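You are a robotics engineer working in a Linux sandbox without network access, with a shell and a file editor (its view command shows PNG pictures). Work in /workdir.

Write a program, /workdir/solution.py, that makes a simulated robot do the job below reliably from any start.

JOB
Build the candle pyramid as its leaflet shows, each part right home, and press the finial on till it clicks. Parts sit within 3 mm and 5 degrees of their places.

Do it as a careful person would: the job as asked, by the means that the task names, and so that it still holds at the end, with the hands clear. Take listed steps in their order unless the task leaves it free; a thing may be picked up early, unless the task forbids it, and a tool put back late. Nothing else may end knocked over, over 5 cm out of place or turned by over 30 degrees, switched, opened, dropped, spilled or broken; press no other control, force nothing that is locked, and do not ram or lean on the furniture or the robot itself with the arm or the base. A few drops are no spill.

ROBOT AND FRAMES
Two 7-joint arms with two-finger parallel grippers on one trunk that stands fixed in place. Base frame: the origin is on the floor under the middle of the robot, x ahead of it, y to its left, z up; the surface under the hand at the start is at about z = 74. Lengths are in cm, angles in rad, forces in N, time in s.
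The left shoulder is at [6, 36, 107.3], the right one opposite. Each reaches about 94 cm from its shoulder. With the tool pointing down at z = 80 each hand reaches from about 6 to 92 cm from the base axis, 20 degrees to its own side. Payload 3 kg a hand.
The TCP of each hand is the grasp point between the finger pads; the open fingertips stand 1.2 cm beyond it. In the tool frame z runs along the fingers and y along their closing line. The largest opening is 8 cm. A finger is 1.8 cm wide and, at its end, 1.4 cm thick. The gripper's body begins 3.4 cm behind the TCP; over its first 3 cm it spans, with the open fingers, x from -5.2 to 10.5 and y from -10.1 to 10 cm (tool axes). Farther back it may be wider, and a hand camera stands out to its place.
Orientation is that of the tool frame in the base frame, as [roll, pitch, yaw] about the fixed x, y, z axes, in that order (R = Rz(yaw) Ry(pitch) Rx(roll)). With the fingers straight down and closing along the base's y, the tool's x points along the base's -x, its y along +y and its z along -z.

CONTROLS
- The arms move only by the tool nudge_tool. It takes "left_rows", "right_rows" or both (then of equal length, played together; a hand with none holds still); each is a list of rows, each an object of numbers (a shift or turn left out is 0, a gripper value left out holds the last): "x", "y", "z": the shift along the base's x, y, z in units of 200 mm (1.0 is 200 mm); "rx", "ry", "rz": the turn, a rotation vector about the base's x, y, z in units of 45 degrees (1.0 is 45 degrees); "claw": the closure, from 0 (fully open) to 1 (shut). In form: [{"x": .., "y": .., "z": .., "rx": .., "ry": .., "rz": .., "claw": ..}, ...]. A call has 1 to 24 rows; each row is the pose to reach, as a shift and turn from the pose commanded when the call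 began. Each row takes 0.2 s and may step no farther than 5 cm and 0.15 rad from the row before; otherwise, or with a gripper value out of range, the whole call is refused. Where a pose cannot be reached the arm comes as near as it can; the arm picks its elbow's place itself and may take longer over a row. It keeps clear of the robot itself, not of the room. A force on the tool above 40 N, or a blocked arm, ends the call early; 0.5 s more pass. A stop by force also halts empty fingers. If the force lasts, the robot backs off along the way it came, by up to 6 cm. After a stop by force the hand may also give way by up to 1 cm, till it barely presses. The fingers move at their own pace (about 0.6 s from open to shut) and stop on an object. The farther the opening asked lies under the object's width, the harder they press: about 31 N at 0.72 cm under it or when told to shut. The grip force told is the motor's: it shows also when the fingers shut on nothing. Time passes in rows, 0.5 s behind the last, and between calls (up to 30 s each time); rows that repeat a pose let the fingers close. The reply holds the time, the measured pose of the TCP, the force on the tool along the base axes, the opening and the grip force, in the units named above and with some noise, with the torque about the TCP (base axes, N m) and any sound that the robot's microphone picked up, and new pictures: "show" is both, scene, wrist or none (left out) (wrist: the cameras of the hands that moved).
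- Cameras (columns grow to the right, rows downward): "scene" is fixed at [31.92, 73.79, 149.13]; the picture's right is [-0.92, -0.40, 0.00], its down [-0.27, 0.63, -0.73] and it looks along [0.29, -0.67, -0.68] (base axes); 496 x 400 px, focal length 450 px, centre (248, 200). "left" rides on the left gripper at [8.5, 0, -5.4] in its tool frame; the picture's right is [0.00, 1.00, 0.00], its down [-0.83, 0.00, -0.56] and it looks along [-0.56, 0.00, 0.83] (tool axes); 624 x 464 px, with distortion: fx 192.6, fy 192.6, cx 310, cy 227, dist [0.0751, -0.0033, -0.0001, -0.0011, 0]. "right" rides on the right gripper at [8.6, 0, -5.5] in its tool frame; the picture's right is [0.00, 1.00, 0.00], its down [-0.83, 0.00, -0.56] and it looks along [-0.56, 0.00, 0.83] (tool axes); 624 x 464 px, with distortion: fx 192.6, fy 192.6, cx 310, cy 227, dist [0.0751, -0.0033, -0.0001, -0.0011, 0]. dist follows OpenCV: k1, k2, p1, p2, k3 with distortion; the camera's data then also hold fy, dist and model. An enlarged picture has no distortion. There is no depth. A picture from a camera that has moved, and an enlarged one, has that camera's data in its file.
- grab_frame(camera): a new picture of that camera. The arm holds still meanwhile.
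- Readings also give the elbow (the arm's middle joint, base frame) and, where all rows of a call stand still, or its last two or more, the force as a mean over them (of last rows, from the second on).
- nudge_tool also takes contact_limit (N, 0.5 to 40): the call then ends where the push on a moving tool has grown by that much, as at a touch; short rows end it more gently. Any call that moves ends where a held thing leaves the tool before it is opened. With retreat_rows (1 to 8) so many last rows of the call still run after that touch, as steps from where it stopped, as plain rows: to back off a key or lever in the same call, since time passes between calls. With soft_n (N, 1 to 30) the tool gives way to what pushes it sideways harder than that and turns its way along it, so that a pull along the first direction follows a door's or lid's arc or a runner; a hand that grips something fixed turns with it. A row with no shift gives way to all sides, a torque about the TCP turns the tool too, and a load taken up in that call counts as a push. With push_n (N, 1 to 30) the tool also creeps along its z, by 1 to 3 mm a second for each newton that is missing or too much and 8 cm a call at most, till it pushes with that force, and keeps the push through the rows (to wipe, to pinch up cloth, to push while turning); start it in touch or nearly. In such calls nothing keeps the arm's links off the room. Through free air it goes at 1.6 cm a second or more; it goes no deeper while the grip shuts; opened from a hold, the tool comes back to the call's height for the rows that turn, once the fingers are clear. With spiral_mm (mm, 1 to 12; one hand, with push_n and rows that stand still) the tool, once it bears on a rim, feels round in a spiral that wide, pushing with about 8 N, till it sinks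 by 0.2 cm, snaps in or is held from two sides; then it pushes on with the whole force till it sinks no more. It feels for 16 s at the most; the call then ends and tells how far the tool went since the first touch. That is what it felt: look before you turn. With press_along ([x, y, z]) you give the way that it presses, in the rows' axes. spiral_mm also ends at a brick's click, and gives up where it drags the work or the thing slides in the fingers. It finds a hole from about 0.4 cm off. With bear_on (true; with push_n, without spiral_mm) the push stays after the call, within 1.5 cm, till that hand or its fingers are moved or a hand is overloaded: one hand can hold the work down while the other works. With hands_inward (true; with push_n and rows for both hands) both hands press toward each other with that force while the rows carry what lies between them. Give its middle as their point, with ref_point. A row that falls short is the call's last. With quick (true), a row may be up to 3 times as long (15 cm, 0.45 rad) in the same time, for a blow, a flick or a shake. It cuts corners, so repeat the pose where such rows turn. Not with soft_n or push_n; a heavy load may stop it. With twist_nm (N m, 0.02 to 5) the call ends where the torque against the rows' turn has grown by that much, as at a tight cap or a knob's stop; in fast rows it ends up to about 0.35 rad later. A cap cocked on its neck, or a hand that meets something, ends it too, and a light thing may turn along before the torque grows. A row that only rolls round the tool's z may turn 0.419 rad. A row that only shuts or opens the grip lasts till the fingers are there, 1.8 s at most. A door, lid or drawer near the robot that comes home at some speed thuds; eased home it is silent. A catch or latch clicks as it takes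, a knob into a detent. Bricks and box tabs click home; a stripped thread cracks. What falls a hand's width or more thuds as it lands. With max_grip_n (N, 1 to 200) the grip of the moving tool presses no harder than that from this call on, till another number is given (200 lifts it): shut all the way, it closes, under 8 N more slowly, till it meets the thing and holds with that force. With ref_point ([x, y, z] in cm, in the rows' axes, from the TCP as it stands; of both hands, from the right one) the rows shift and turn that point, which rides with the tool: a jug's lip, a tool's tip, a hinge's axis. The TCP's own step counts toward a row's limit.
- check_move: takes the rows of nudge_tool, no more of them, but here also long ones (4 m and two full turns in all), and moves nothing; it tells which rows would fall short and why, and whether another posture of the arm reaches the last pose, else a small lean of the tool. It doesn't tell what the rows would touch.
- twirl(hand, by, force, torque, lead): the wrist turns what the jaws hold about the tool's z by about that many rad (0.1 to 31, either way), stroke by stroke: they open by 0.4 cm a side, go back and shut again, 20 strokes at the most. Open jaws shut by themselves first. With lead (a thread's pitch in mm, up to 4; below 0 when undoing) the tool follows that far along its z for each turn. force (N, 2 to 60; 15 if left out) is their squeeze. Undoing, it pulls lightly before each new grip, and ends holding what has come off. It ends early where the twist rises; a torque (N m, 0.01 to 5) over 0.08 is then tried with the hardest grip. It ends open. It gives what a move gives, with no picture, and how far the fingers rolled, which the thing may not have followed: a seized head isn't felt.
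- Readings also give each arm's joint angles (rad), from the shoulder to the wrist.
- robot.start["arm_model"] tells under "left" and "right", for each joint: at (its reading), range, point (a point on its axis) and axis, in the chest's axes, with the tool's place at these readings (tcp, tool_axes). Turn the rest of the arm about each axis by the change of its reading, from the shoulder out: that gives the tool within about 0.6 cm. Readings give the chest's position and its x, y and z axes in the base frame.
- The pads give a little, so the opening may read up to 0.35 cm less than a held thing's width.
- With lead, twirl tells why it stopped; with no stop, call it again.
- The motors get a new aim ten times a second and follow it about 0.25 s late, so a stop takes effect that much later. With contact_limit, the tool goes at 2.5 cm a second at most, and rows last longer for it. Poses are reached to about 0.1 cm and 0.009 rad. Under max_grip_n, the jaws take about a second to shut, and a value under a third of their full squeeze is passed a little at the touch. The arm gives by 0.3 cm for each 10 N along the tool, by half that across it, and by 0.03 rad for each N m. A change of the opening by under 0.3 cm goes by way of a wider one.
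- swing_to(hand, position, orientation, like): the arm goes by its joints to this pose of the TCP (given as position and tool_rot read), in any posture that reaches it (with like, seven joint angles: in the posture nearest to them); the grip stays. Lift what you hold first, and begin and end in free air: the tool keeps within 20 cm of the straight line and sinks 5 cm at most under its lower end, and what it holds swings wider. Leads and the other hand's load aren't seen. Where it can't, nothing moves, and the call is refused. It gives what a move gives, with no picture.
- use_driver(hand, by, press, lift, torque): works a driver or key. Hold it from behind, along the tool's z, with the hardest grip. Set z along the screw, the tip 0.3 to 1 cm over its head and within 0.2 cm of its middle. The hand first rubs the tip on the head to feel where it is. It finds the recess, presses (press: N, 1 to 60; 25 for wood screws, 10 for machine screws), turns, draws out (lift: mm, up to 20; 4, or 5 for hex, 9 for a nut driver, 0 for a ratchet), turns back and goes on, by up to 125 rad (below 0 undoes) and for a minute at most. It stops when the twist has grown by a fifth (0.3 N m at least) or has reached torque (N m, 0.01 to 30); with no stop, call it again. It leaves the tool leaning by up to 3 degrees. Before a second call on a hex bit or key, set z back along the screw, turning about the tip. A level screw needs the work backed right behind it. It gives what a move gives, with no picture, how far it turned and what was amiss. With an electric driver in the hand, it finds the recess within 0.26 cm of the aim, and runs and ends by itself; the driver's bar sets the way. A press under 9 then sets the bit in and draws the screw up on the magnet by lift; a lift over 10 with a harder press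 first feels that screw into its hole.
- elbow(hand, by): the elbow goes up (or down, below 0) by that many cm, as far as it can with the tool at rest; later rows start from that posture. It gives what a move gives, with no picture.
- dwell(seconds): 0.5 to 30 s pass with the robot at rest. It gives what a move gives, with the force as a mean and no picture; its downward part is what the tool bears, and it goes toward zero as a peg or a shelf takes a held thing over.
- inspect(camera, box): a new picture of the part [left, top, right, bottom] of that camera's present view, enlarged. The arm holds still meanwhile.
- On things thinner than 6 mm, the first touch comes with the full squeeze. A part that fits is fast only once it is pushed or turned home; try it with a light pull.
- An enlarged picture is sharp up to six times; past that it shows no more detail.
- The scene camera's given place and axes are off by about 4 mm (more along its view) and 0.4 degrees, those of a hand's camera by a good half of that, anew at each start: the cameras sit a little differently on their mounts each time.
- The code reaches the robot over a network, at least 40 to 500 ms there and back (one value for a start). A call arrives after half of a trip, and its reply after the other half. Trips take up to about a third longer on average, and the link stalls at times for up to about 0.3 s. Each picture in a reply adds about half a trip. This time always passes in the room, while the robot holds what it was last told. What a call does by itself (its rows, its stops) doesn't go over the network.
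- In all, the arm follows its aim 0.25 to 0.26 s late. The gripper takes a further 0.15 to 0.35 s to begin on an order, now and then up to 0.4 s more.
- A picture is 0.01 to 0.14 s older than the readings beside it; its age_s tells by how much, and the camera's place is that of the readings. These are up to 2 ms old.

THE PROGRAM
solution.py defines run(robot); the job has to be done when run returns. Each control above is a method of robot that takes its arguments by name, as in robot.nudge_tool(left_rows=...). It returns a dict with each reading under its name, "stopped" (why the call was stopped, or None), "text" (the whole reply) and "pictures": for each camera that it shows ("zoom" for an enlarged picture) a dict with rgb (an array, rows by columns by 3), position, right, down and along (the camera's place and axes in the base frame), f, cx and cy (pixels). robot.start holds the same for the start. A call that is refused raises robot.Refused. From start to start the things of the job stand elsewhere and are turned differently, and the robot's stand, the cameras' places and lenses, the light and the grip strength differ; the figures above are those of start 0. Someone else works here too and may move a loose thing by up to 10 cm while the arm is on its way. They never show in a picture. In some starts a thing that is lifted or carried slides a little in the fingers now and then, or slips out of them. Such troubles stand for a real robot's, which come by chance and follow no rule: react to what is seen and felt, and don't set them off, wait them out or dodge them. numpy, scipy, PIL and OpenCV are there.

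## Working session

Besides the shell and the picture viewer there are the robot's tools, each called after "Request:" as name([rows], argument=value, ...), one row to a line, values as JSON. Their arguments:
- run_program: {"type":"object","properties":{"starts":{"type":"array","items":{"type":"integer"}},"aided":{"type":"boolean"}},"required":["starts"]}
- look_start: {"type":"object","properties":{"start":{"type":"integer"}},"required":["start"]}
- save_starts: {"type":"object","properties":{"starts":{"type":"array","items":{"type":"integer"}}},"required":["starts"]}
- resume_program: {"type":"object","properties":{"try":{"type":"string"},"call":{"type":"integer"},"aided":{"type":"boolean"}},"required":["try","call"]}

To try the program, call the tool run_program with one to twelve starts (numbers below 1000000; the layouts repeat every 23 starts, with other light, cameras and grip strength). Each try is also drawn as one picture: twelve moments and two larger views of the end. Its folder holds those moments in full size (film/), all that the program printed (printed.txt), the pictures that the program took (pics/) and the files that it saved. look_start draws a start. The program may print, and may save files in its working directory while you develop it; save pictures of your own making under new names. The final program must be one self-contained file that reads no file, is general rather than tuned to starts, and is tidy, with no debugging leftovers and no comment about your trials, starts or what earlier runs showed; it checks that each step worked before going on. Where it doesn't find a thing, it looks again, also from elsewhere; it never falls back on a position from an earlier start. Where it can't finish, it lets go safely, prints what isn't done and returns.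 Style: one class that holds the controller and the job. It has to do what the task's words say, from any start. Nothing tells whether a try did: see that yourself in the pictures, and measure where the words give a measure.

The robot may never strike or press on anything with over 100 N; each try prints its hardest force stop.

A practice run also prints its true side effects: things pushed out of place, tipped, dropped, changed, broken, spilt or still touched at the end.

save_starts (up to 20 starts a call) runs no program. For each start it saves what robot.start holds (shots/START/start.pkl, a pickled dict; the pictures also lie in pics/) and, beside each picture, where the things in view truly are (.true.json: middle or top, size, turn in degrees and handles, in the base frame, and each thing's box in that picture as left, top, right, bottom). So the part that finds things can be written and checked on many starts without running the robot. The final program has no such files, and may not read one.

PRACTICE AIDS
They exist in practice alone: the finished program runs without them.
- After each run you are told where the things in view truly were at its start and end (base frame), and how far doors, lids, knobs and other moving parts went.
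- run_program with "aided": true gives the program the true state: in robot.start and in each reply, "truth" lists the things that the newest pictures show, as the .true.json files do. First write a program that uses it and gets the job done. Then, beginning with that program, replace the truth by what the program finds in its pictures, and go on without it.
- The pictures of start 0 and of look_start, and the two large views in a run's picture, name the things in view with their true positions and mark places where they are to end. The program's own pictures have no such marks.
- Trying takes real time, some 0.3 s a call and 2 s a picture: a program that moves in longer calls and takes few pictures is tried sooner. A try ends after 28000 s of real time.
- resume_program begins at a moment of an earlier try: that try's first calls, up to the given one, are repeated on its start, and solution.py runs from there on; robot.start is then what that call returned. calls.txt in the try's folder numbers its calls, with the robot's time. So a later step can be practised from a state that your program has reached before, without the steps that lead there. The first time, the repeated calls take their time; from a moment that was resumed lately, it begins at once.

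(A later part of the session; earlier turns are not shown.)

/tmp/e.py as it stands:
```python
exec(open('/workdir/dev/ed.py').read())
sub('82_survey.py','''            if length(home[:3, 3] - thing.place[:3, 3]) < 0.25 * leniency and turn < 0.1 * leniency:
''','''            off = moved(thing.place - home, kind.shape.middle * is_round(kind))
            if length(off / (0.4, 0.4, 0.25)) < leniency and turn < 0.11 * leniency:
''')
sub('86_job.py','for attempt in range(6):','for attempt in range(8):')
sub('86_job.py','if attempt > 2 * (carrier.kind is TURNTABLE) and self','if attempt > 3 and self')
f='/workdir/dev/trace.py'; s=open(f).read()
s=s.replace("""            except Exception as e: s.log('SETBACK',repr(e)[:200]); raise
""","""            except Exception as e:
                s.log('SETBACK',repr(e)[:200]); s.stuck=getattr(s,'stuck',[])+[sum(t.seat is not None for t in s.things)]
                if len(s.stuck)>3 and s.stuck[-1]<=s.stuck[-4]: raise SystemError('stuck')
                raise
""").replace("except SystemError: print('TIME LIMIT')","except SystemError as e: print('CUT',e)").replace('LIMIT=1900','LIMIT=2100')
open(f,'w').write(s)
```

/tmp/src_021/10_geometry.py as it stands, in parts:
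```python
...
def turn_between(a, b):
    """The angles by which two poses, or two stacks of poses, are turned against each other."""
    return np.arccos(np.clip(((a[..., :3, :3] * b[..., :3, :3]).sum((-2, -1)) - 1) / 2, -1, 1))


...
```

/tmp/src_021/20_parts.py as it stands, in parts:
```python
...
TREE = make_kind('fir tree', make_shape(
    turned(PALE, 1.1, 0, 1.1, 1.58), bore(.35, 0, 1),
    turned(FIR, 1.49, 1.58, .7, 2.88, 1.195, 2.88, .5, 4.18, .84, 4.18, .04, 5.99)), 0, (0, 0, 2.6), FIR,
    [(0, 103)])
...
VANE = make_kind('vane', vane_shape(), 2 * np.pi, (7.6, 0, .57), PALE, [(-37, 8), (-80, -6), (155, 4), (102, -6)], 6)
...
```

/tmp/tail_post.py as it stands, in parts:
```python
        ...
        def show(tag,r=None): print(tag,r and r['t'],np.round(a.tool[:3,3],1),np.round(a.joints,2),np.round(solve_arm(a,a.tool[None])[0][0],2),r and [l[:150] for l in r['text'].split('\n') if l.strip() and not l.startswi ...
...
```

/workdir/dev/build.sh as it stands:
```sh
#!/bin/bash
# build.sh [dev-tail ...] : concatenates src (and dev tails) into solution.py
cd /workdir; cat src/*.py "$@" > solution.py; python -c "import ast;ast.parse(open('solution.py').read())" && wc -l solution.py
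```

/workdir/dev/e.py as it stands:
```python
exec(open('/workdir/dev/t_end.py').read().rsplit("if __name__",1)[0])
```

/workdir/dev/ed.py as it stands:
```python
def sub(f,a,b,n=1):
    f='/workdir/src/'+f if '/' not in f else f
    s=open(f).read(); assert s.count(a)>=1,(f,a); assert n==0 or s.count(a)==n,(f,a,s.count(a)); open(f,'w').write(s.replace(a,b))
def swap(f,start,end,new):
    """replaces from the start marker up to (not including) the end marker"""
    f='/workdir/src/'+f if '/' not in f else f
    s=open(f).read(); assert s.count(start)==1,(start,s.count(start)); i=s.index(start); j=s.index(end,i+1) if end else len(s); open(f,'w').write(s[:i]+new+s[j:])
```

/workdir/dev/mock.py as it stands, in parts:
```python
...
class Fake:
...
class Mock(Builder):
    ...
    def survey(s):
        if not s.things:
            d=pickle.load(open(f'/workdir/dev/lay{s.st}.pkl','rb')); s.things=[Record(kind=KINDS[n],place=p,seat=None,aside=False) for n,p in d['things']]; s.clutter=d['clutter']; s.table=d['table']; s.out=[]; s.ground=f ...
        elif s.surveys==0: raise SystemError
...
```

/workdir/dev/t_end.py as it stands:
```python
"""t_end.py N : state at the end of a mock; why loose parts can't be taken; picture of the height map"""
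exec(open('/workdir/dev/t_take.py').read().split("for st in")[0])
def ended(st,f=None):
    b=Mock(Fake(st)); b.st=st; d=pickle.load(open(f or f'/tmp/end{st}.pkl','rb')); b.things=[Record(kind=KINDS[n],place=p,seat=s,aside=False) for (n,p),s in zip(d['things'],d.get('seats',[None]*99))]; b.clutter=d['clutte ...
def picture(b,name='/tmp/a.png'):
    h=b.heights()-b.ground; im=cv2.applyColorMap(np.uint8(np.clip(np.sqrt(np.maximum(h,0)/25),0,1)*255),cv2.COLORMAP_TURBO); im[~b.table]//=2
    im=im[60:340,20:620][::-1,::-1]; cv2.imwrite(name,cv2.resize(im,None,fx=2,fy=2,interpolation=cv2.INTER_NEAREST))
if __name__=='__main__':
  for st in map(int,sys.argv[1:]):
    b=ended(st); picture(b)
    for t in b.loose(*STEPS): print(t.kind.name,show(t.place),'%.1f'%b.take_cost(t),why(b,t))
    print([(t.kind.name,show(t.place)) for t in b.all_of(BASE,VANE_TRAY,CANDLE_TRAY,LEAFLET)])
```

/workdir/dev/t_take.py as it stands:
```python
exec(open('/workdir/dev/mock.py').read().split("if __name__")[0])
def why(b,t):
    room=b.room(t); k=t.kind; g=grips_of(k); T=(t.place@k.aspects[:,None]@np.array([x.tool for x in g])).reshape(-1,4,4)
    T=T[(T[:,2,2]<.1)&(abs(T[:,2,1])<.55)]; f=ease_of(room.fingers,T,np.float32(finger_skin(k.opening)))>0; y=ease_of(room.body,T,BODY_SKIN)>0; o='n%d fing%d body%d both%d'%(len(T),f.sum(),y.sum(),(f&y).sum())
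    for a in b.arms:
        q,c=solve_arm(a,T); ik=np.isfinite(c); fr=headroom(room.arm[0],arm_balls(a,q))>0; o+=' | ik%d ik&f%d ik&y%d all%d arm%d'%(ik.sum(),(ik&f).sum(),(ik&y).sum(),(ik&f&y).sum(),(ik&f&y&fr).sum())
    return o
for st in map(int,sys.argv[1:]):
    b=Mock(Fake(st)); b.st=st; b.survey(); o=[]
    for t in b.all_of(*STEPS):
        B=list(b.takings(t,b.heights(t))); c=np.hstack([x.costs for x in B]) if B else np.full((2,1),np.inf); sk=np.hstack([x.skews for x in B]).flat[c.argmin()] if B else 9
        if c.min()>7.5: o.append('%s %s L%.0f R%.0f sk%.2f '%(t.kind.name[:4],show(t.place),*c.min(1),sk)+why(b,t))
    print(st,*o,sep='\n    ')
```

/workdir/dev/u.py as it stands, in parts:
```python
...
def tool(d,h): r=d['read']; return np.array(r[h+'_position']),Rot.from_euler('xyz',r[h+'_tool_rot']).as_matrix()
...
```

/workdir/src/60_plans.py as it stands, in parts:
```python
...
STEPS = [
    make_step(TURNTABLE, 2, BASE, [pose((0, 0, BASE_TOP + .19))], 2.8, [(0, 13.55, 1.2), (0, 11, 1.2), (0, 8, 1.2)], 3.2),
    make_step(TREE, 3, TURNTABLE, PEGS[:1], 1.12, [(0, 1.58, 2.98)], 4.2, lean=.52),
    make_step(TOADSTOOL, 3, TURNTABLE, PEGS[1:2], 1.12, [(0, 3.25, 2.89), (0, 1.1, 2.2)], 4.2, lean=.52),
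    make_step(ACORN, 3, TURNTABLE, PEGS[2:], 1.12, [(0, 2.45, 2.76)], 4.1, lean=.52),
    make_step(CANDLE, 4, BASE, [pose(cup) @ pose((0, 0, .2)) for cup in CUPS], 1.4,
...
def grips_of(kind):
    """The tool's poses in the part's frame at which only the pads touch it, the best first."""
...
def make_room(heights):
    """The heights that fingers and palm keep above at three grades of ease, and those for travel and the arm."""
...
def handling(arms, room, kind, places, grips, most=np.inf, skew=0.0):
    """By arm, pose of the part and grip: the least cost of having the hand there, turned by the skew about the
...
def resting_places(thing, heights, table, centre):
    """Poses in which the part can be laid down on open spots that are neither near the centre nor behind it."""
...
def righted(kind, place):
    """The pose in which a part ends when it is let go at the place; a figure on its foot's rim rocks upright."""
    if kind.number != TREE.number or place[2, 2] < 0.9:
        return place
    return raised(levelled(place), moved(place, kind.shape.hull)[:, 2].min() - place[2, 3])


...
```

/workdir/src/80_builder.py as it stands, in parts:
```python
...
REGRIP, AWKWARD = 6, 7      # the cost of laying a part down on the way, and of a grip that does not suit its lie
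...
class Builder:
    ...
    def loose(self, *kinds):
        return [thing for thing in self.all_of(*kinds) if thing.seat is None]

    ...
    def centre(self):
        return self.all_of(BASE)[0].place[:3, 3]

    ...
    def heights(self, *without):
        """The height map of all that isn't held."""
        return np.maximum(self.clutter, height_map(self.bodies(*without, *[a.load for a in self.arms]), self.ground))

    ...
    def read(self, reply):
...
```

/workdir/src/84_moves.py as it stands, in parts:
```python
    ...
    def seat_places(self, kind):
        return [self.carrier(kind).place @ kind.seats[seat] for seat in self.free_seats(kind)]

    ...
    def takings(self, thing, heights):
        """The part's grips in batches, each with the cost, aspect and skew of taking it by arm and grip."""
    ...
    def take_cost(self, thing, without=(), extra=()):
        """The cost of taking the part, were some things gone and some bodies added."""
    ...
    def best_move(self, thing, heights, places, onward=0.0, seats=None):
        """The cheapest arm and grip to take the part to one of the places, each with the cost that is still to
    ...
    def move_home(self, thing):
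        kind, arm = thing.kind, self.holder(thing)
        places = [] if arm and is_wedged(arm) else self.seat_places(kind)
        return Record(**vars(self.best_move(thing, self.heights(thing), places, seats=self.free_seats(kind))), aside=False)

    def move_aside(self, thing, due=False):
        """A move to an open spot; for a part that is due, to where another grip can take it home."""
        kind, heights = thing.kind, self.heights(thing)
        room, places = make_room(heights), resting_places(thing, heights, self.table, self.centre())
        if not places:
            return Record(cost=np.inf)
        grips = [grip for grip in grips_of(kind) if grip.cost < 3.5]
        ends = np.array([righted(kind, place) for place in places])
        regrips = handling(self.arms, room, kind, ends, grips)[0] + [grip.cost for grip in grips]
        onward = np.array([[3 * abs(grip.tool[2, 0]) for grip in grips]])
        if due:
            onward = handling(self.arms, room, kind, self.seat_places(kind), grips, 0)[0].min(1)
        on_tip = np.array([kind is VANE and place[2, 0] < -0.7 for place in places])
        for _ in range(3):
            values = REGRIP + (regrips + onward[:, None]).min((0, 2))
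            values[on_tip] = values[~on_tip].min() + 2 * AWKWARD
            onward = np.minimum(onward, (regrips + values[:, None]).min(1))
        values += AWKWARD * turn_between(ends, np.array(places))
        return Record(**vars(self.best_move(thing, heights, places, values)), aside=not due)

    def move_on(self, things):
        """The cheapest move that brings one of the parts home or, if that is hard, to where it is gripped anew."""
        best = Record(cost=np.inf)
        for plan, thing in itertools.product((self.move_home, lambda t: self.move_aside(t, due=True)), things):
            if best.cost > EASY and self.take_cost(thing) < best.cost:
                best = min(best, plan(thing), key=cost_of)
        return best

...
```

```bash
cd /workdir; export OMP_NUM_THREADS=1; python dev/t_end.py 11 2>&1 | grep -v "^candle\|^pillar" | cut -c1-220; cat > /tmp/t.py <<'E'
exec(open('/workdir/dev/e.py').read())
b=ended(int(sys.argv[1])); t=b.loose(TREE)[0]; kind=TREE
G=grips_of(kind)
lean=lambda g: np.degrees(np.arctan2(g.tool[0,2],-g.tool[2,2]))
h=b.heights(t); room=make_room(h)
for a in 0,1: print('take',[(round(lean(g)),round(float(c),1)) for x in b.takings(t,h) for g,c in zip(x.grips,x.costs[a]) if c<np.inf])
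c=handling(b.arms,room,kind,b.seat_places(kind),G,0)[0].min(1)
for a in 0,1: print('seat',a,[(round(lean(g)),round(float(x),1)) for g,x in zip(G,c[a]) if x<np.inf])
P=resting_places(t,h,b.table,b.centre())
c=handling(b.arms,room,kind,P,G)[0]
for i,p in enumerate(P): print(show(p),*[sorted({round(lean(g)) for g,x in zip(G,c[a,i]) if x<np.inf}) for a in (0,1)])
print(b.move_home(t).cost,b.move_aside(t,True).cost)
E
python /tmp/t.py 11 | cut -c1-600
```

```text
bridge bar (45.39 -31.95 73.97 | 0.2 -0.0 92.5) 4.0 n642 fing110 body449 both97 | ik133 ik&f29 ik&y101 all25 arm25 | ik353 ik&f51 ik&y216 all41 arm41
vane (56.27 -22.68 76.74 | 0.7 2.8 -89.9) 4.7 n1683 fing646 body889 both478 | ik737 ik&f197 ik&y267 all129 arm129 | ik1147 ik&f478 ik&y609 all361 arm361
vane (61.47 -22.67 76.76 | 0.7 2.8 -90.1) 4.4 n1683 fing654 body771 both438 | ik645 ik&f174 ik&y138 all62 arm62 | ik1128 ik&f474 ik&y518 all329 arm329
vane (67.73 -42.43 75.62 | -80.0 -6.0 90.0) 3.3 n1166 fing504 body588 both391 | ik0 ik&f0 ik&y0 all0 arm0 | ik968 ik&f439 ik&y469 all333 arm333
vane (50.32 -3.25 75.15 | -36.9 7.8 -103.7) 7.0 n1284 fing609 body260 both230 | ik844 ik&f377 ik&y123 all110 arm110 | ik743 ik&f341 ik&y113 all101 arm101
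vane (70.26 -29.63 76.10 | -37.1 7.6 -36.7) 4.5 n1284 fing539 body285 both271 | ik0 ik&f0 ik&y0 all0 arm0 | ik869 ik&f433 ik&y247 all245 arm245
vane (68.14 -50.07 76.50 | 164.5 7.5 21.4) 3.0 n1600 fing1351 body515 both511 | ik0 ik&f0 ik&y0 all0 arm0 | ik866 ik&f735 ik&y238 all236 arm236
hub (55.38 -54.42 74.06 | -1.1 -0.2 0.7) 0.9 n2208 fing1828 body1214 both1140 | ik0 ik&f0 ik&y0 all0 arm0 | ik1381 ik&f1145 ik&y814 all758 arm758
fir tree (49.68 5.96 75.75 | 151.8 70.4 58.4) 2.9 n228 fing85 body18 both9 | ik144 ik&f43 ik&y14 all6 arm6 | ik156 ik&f69 ik&y0 all0 arm0
finial (72.67 -18.63 73.96 | -0.0 -0.2 -17.7) 0.0 n4416 fing1194 body1913 both605 | ik376 ik&f134 ik&y86 all0 arm0 | ik2362 ik&f733 ik&y1445 all477 arm428
[('base', '(65.63 -3.57 73.95 | -0.1 0.1 91.1)'), ('vane tray', '(64.07 -32.64 73.96 | -0.2 0.0 -0.0)'), ('candle tray', '(64.00 22.39 73.85 | -0.1 -0.0 0.1)'), ('leaflet', '(82.86 -36.87 74.05 | -0.1 0.2 -3.0)')]
take [(77, 2.9), (90, 3.3), (77, 8.3), (77, 5.5), (90, 5.9), (90, 4.7)]
take []
seat 0 [(-38, 4.1), (-30, 4.1), (-55, 1.8), (-55, 1.9), (30, 4.9), (-24, 4.1), (-38, 4.1), (-38, 4.1), (-46, 4.2), (-55, 1.9), (-55, 1.8)]
seat 1 [(30, 4.2), (38, 1.3), (30, 1.8), (46, 2.3), (38, 1.3), (46, 2.3), (-38, 4.1), (-55, 1.4), (-46, 4.1), (-55, 0.3), (30, 4.2), (30, 1.4), (24, 4.1), (38, 1.3), (38, 1.3), (46, 2.3), (46, 2.3), (55, 4.9), (-30, 4.1), (-38, 4.1), (-38, 4.1), (-46, 4.1), (-55, 1.3), (-55, 0.5), (-65, 4.2)]
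(60.00 27.50 74.74 | 0.0 0.0 0.0) [-55, -46, -38, -30, -24, 24, 30, 38] [-55, -46, -38, -30, -24, 24, 30, 38]
(55.00 20.00 74.75 | 0.0 0.0 0.0) [-55, -46, -38, -30, -24, 24, 30, 38] [-55, -46, -38, -30, -24, 24, 30, 38]
(58.75 -38.75 74.87 | 0.0 0.0 0.0) [] [-55, -46, -38, -30, -24, 24, 30, 38]
(57.13 27.50 76.54 | 180.0 77.0 180.0) [-90, -77, -65, 55, 65, 77, 90] []
(53.38 21.25 76.55 | 180.0 77.0 180.0) [-90, 90] [-90, 90]
(52.13 -38.75 76.68 | 180.0 77.0 180.0) [] [-90, -77, 55, 65, 77, 90]
(57.97 25.47 76.54 | -180.0 77.0 -135.0) [-90, -77, -65, 55, 65, 77, 90] []
(54.22 19.22 76.55 | -180.0 77.0 -135.0) [] []
(55.47 -40.78 76.68 | -180.0 77.0 -135.0) [] [-90, 65, 77, 90]
(60.00 23.38 76.55 | -180.0 77.0 -90.0) [-90, -77, -65, 55, 65, 77, 90] []
(52.50 -41.62 76.68 | -180.0 77.0 -90.0) [] [-77, 55, 65, 77, 90]
(55.00 18.38 76.55 | -180.0 77.0 -90.0) [-90, -77, -65, 55, 65, 77, 90] [77, 90]
(62.03 25.47 76.54 | 180.0 77.0 -45.0) [-90, -77, -65, 55, 65, 77] [77, 90]
(57.03 -40.78 76.68 | 180.0 77.0 -45.0) [] [65]
(57.03 20.47 76.55 | 180.0 77.0 -45.0) [-90, -77, -65, 55, 65, 77] [55, 65, 77, 90]
(62.87 27.50 76.54 | 180.0 77.0 -0.0) [-90, 65, 90] [-90, -77, -65, 55, 65, 77, 90]
(60.37 -38.75 76.68 | 180.0 77.0 -0.0) [] [-90, -77, 77]
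(60.37 22.50 76.55 | 180.0 77.0 -0.0) [-90, -77, 55, 65, 77, 90] [-90, -77, -65, 55, 65, 77, 90]
(62.03 28.28 76.55 | -180.0 77.0 45.0) [-90, 55, 65, 90] [-90, -77, 77, 90]
(57.03 22.03 76.55 | -180.0 77.0 45.0) [-77, 55, 65, 77] [-77, 77]
(62.03 -37.97 76.68 | -180.0 77.0 45.0) [] [-90, -77, -65, 55, 65, 77, 90]
(60.00 29.12 76.55 | -180.0 77.0 90.0) [65, 77, 90] [-90, -77]
(55.00 21.62 76.56 | -180.0 77.0 90.0) [] []
(52.50 -35.88 76.68 | -180.0 77.0 90.0) [] [-90, -77, -65, 55, 65, 77, 90]
(57.97 28.28 76.55 | -180.0 77.0 135.0) [-90, 77, 90] [-90, 90]
(51.72 -36.72 76.68 | -180.0 77.0 135.0) [] [-90, -77, -65, 55, 65, 77, 90]
(54.22 24.53 76.55 | -180.0 77.0 135.0) [77, 90] [77, 90]
(59.13 27.50 75.06 | 0.0 17.2 0.0) [-65, -55, -46, -38, -30, -24, 24, 30, 38, 46, 55] [-65, -55, -46, -38, -30, -24, 24, 30, 38, 46, 55]
(54.13 18.75 75.07 | 0.0 17.2 0.0) [-65, -55, -46, -38, -30, -24, 24, 30, 38, 46] [-65, -55, -46, -38, -30, -24, 24, 30, 38, 46]
(57.88 -38.75 75.20 | 0.0 17.2 0.0) [] [-65, -55, -46, -38, -30, -24, 24, 30, 38, 46, 55]
(54.38 18.13 75.07 | 0.0 17.2 45.0) [-65, -55, -46, -38, -30, -24, 24, 30, 38] [-65, -55, -46, -38, -30, -24, 24, 30, 38, 46, 55]
(59.38 28.13 75.06 | 0.0 17.2 45.0) [-65, -55, -46, -38, -30, -24, 24, 30, 38] [-65, -55, -46, -38, -30, 30, 38, 46, 55]
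(58.13 -39.37 75.20 | 0.0 17.2 45.0) [] [-65, -55, -46, -38, -30, -24, 24, 30, 38, 46, 55]
(60.00 27.88 75.06 | -0.0 17.2 90.0) [-65, -55, -46, -38, -30, -24, 24, 30, 38] [-65, -55, -46, -38, -30, 30, 38, 46]
(55.00 19.13 75.07 | -0.0 17.2 90.0) [-65, -55, -46, -38, -30, -24, 24, 30, 38, 46] [-65, -55, -46, -38, -30, -24, 24, 30, 38, 46]
(58.75 -39.62 75.20 | -0.0 17.2 90.0) [] [-77, -65, -55, -46, -38, -30, -24, 24, 30, 38, 46, 55]
(60.62 28.13 75.06 | 0.0 17.2 135.0) [-65, -55, -46, -38, -30, -24, 24, 30, 38, 46, 55] [-46, -38, -30, -24, 24, 30, 38, 46]
(55.62 19.38 75.07 | 0.0 17.2 135.0) [-55, -46, -38, -30, -24, 24, 30, 38] [-46, -38, -30, -24, 24, 30, 38]
(59.37 -39.37 75.20 | 0.0 17.2 135.0) [] [-65, -55, -46, -38, -30, -24, 24, 30, 38, 46, 55]
(60.87 27.50 75.06 | 0.0 17.2 180.0) [-65, -55, -46, -38, -30, -24, 24, 30, 38, 46, 55] [-38, -30, -24, 24, 30]
(55.87 20.00 75.07 | 0.0 17.2 180.0) [-65, -55, -46, -38, -30, -24, 24, 30, 38, 46] [-38, -30, -24, 24, 30]
(59.62 -38.75 75.20 | 0.0 17.2 180.0) [] [-65, -55, -46, -38, -30, -24, 24, 30, 38, 46, 55]
(60.62 28.12 75.06 | 0.0 17.2 -135.0) [-65, -55, -46, -38, -30, -24, 24, 30, 38, 46, 55] [-46, -38, -30, -24, 24]
(55.62 20.62 75.07 | 0.0 17.2 -135.0) [-65, -55, -46, -38, -30, -24, 24, 30, 38, 46, 55] [-55, -46, -38, -30, -24, 24]
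(60.62 -39.38 75.20 | 0.0 17.2 -135.0) [] [-55, -46, -38, -30, -24, 24, 30, 38, 46]
(60.00 28.37 75.06 | 0.0 17.2 -90.0) [-77, -65, -55, -46, -38, -30, -24, 24, 30, 38, 46, 55] [-55, -46, -38, -30, -24, 24, 30, 38]
(55.00 19.62 75.07 | 0.0 17.2 -90.0) [-77, -65, -55, -46, -38, -30, -24, 24, 30, 38, 46, 55] [-65, -55, -46, -38, -30, -24, 24]
(60.00 -39.13 75.20 | 0.0 17.2 -90.0) [] [-55, -46, -38, -30, -24, 24, 30, 46]
(59.38 28.12 75.06 | -0.0 17.2 -45.0) [-77, -65, -55, -46, -38, -30, -24, 24, 30, 38, 46, 55] [-65, -55, -46, -38, -30, -24, 24, 30, 38, 46]
(54.38 19.37 75.07 | -0.0 17.2 -45.0) [-65, -55, -46, -38, -30, -24, 24, 30, 38, 46, 55] [-77, -65, -55, -46, -38, -30, -24, 24, 30, 38]
(53.13 -38.13 75.20 | -0.0 17.2 -45.0) [-65, -55, -46, 46, 55] [-65, -55, -46, -38, -30, -24, 24, 30, 38, 46]
inf inf
```

View /tmp/a.png

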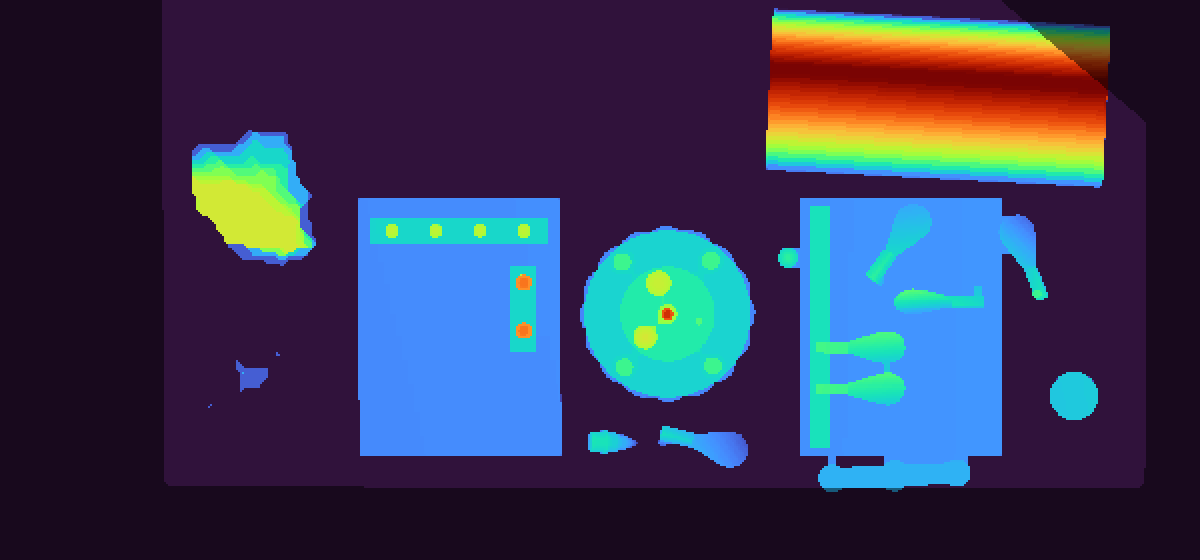

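```bash
cd /workdir; export OMP_NUM_THREADS=1; cat > /tmp/e1.py <<'E'
exec(open('/workdir/dev/ed.py').read())
swap('84_moves.py',"        ends = np.array([righted(","    def move_on(",'''        places, ends = np.array(places), np.array([righted(kind, place) for place in places])
        rocking = turn_between(ends, places)
        puts = handling(self.arms, room, kind, places, grips)[0]
        regrips = handling(self.arms, room, kind, ends, grips)[0] if rocking.max() > 0.1 else puts
        regrips = regrips + [grip.cost for grip in grips]
        onward = np.array([[3 * abs(grip.tool[2, 0]) for grip in grips]])
        if due:
            onward = handling(self.arms, room, kind, self.seat_places(kind), grips, 0)[0].min(1)
        on_tip = (places[:, 2, 0] < -0.7) & (kind is VANE)
        for _ in range(3):
            values = REGRIP + AWKWARD * rocking + (regrips + onward[:, None]).min((0, 2))
            values[on_tip] = values[~on_tip].min() + 2 * AWKWARD
            onward = np.minimum(onward, (puts + values[:, None]).min(1))
        return Record(**vars(self.best_move(thing, heights, places, values)), aside=not due)

''')
E
python /tmp/e1.py; (timeout 570 python dev/mock.py 11 > /tmp/m11.txt 2>&1 &) ; cat > /tmp/t.py <<'E'
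exec(open('/workdir/dev/e.py').read())
b=Mock(Fake(6)); b.st=6; b.survey(); picture(b)
for t in b.loose(*STEPS): print(t.kind.name,show(t.place),'%.1f'%b.take_cost(t),why(b,t))
E
python /tmp/t.py | cut -c1-200; cat shots/6/pics/000_scene.true.json | head -c 3000
```

```text
turntable (70.46 47.56 74.97 | 0.1 0.0 179.9) 0.0 n4344 fing4344 body2819 both2819 | ik2361 ik&f2361 ik&y1862 all1862 arm1862 | ik0 ik&f0 ik&y0 all0 arm0
candle (80.95 45.52 75.04 | -0.6 0.3 2.0) 0.0 n6624 fing5442 body1963 both1961 | ik3047 ik&f2636 ik&y884 all884 arm873 | ik0 ik&f0 ik&y0 all0 arm0
candle (80.95 34.53 75.04 | -0.3 0.2 3.6) 1.4 n6624 fing5834 body1577 both1576 | ik3086 ik&f2745 ik&y441 all441 arm431 | ik0 ik&f0 ik&y0 all0 arm0
candle (80.87 50.96 75.00 | -1.5 1.4 1.2) 0.0 n6624 fing6050 body690 both690 | ik2814 ik&f2732 ik&y409 all409 arm386 | ik0 ik&f0 ik&y0 all0 arm0
candle (80.94 39.98 75.05 | -0.8 0.2 -0.7) 0.0 n6624 fing5434 body1532 both1526 | ik3074 ik&f2673 ik&y822 all822 arm822 | ik0 ik&f0 ik&y0 all0 arm0
pillar (68.47 34.53 75.11 | -0.2 -0.1 1.4) 0.0 n3576 fing3064 body1765 both1765 | ik2015 ik&f1852 ik&y1108 all1108 arm1105 | ik0 ik&f0 ik&y0 all0 arm0
pillar (74.47 34.54 75.14 | -0.2 -0.1 -1.0) 0.0 n3576 fing3042 body1742 both1742 | ik1746 ik&f1434 ik&y1013 all1013 arm1009 | ik0 ik&f0 ik&y0 all0 arm0
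bridge bar (78.57 -24.84 74.98 | -0.1 -0.0 -131.8) 4.0 n642 fing578 body561 both521 | ik0 ik&f0 ik&y0 all0 arm0 | ik264 ik&f253 ik&y244 all233 arm233
vane (55.98 -2.48 76.87 | 0.7 2.7 -90.0) 4.0 n1683 fing548 body945 both412 | ik1090 ik&f310 ik&y513 all220 arm220 | ik886 ik&f345 ik&y558 all279 arm279
vane (76.77 -2.48 76.88 | 1.1 3.1 -89.9) 5.1 n1683 fing467 body891 both349 | ik739 ik&f139 ik&y218 all65 arm65 | ik489 ik&f267 ik&y362 all226 arm226
vane (71.58 -2.48 76.86 | 0.5 3.0 -90.0) 4.2 n1683 fing451 body764 both338 | ik891 ik&f184 ik&y336 all120 arm120 | ik660 ik&f283 ik&y441 all233 arm233
vane (77.68 5.50 75.31 | -37.2 7.7 66.7) 7.2 n1284 fing635 body254 both236 | ik491 ik&f291 ik&y119 all119 arm119 | ik321 ik&f157 ik&y0 all0 arm0
vane (86.57 19.63 75.39 | -36.1 8.1 -22.0) 5.4 n1284 fing726 body499 both460 | ik163 ik&f81 ik&y64 all60 arm60 | ik0 ik&f0 ik&y0 all0 arm0
hub (54.59 -25.18 74.91 | 11.4 -12.5 48.5) 0.9 n2136 fing1128 body1177 both749 | ik438 ik&f250 ik&y272 all176 arm176 | ik1377 ik&f791 ik&y754 all494 arm494
fir tree (72.19 60.62 74.11 | -0.5 -0.4 -16.4) inf n1368 fing83 body0 both0 | ik451 ik&f16 ik&y0 all0 arm0 | ik0 ik&f0 ik&y0 all0 arm0
toadstool (90.82 54.50 74.10 | -7.4 1.3 -47.7) inf n4240 fing3348 body452 both420 | ik260 ik&f199 ik&y0 all0 arm0 | ik0 ik&f0 ik&y0 all0 arm0
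acorn (57.38 41.54 74.96 | -0.3 -0.2 10.9) 0.2 n2208 fing2208 body1165 both1165 | ik1431 ik&f1431 ik&y754 all754 arm754 | ik0 ik&f0 ik&y0 all0 arm0
finial (63.88 -22.68 74.96 | -0.0 -0.4 -22.3) 0.1 n4416 fing4416 body2588 both2588 | ik934 ik&f934 ik&y483 all483 arm483 | ik2687 ik&f2687 ik&y1947 all1947 arm1947
{"time_s": 0.0, "things": [{"name": "pyramid base", "centre": [62.8, 15.6, 76.6], "size": [21.4, 21.4, 5.2], "yaw": -178.0, "tilt": 0, "foot_top_z": [74.0, 79.2], "box": [177, 202, 234, 226]}, {"name": "turntable", "centre": [70.5, 47.5, 83.4], "size": [11.6, 11.6, 17.0], "yaw": -90.0, "tilt": 0, "foot_top_z": [74.9, 91.9], "box": [187, 59, 225, 115]}, {"name": "wooden fir tree", "centre": [72.2, 60.6, 77.0], "size": [3.0, 3.0, 6.0], "yaw": -120.0, "tilt": 0, "foot_top_z": [74.0, 80.0], "box": [194, 59, 202, 75]}, {"name": "wooden toadstool", "centre": [91.2, 54.7, 76.3], "size": [2.9, 2.9, 4.6], "yaw": 97.0, "tilt": 0, "foot_top_z": [74.0, 78.5], "box": [257, 58, 266, 73]}, {"name": "wooden acorn", "centre": [57.4, 41.5, 77.5], "size": [2.8, 2.8, 5.2], "yaw": 132.0, "tilt": 0, "foot_top_z": [74.9, 80.1], "box": [165, 114, 174, 127]}, {"name": "candle", "centre": [81.0, 51.0, 78.1], "size": [1.4, 1.4, 6.5], "yaw": -90.0, "tilt": 0, "foot_top_z": [74.9, 81.4], "box": [232, 69, 237, 83]}, {"name": "candle", "centre": [81.0, 45.5, 78.1], "size": [1.4, 1.4, 6.5], "yaw": -90.0, "tilt": 0, "foot_top_z": [74.9, 81.4], "box": [238, 81, 243, 95]}, {"name": "candle", "centre": [81.0, 40.0, 78.1], "size": [1.4, 1.4, 6.5], "yaw": -90.0, "tilt": 0, "foot_top_z": [74.9, 81.4], "box": [244, 94, 249, 108]}, {"name": "candle", "centre": [81.0, 34.5, 78.1], "size": [1.4, 1.4, 6.5], "yaw": -90.0, "tilt": 0, "foot_top_z": [74.9, 81.4], "box": [250, 108, 255, 121]}, {"name": "turned pillar",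 "centre": [68.5, 34.5, 81.9], "size": [1.8, 1.8, 13.7], "yaw": -90.0, "tilt": 0, "foot_top_z": [75.0, 88.7], "box": [208, 101, 215, 133]}, {"name": "turned pillar", "centre": [74.5, 34.5, 81.9], "size": [1.8, 1.8, 13.7], "yaw": -90.0, "tilt": 0, "foot_top_z": [75.0, 88.7], "box": [228, 95, 235, 115]}, {"name": "bridge bar", "centre": [78.6, -24.9, 75.6], "size": [18.7, 3.5, 1.4], "yaw": 48.0, "tilt": 0, "foot_top_z": [74.9, 76.3], "box": [310, 266, 342, 336]}, {"name": "vane hub", "centre": [54.6, -25.4, 75.7], "size": [5.8, 5.8, 1.8], "yaw": 111.0, "tilt": 17, "foot_top_z": [73.7, 77.6], "box": [223, 321, 248, 347]}, {"name": "vane", "centre": [56.0, -7.5, 76.7], "size": [11.0, 3.9, 3.1], "yaw": -90.0, "tilt": 3, "foot_top_z": [74.8, 78.6], "box": [208, 245, 229, 286]}, {"name": "vane", "centre": [63.1, -11.5, 75.6], "size": [11.0, 3.9, 3.1], "yaw": 66.0, "tilt": 38, "foot_top_z": [72.5, 78.8], "box": [240, 253, 257, 293]}, {"name": "vane", "centre": [91.3, 17.9, 74.7], "size": [11.0, 3.9, 3.1], "yaw": -22.0, "tilt": 38, "foot_top_z": [71.6, 77.9], "box": [287, 150, 324, 162]}]}
```

View /tmp/a.png

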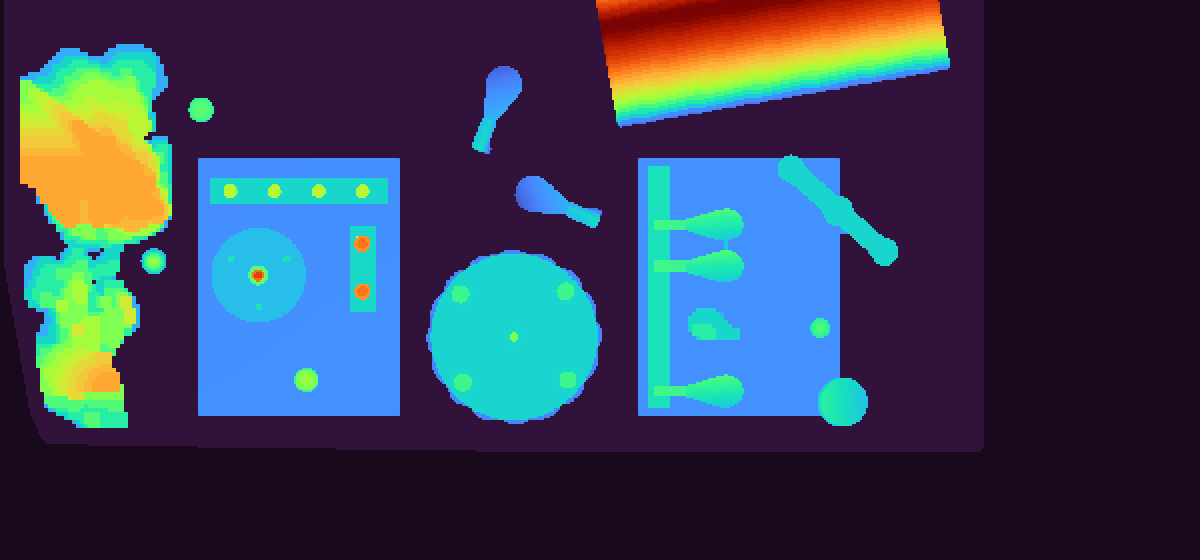

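```bash
cd /workdir; sleep 200; cat /tmp/m11.txt; dev/build.sh dev/trace.py; python -c "import ast;ast.parse(open('solution.py').read())"; pgrep -af mock.py
```

```text
2267 solution.py
5536 timeout 570 python dev/mock.py 11
```

```bash
cd /workdir; while pgrep -f "dev/mock.py" >/dev/null; do sleep 5; done; cat /tmp/m11.txt
```

```text
The pyramid is built.
11 cpu 352 sim 953 bad 0 vanR*21v turL0 toaL2 acoL6 firL~23v firL~13v firR3pp canL1p canL0 vanL*18v canL0p canL1 pilL0 pilL0 briL5 hubR1p vanR2 vanR2 vanR6 vanR~20pv vanR5 vanL~20v vanL4p vanR~28vTIP vanR8p finR4pp
```

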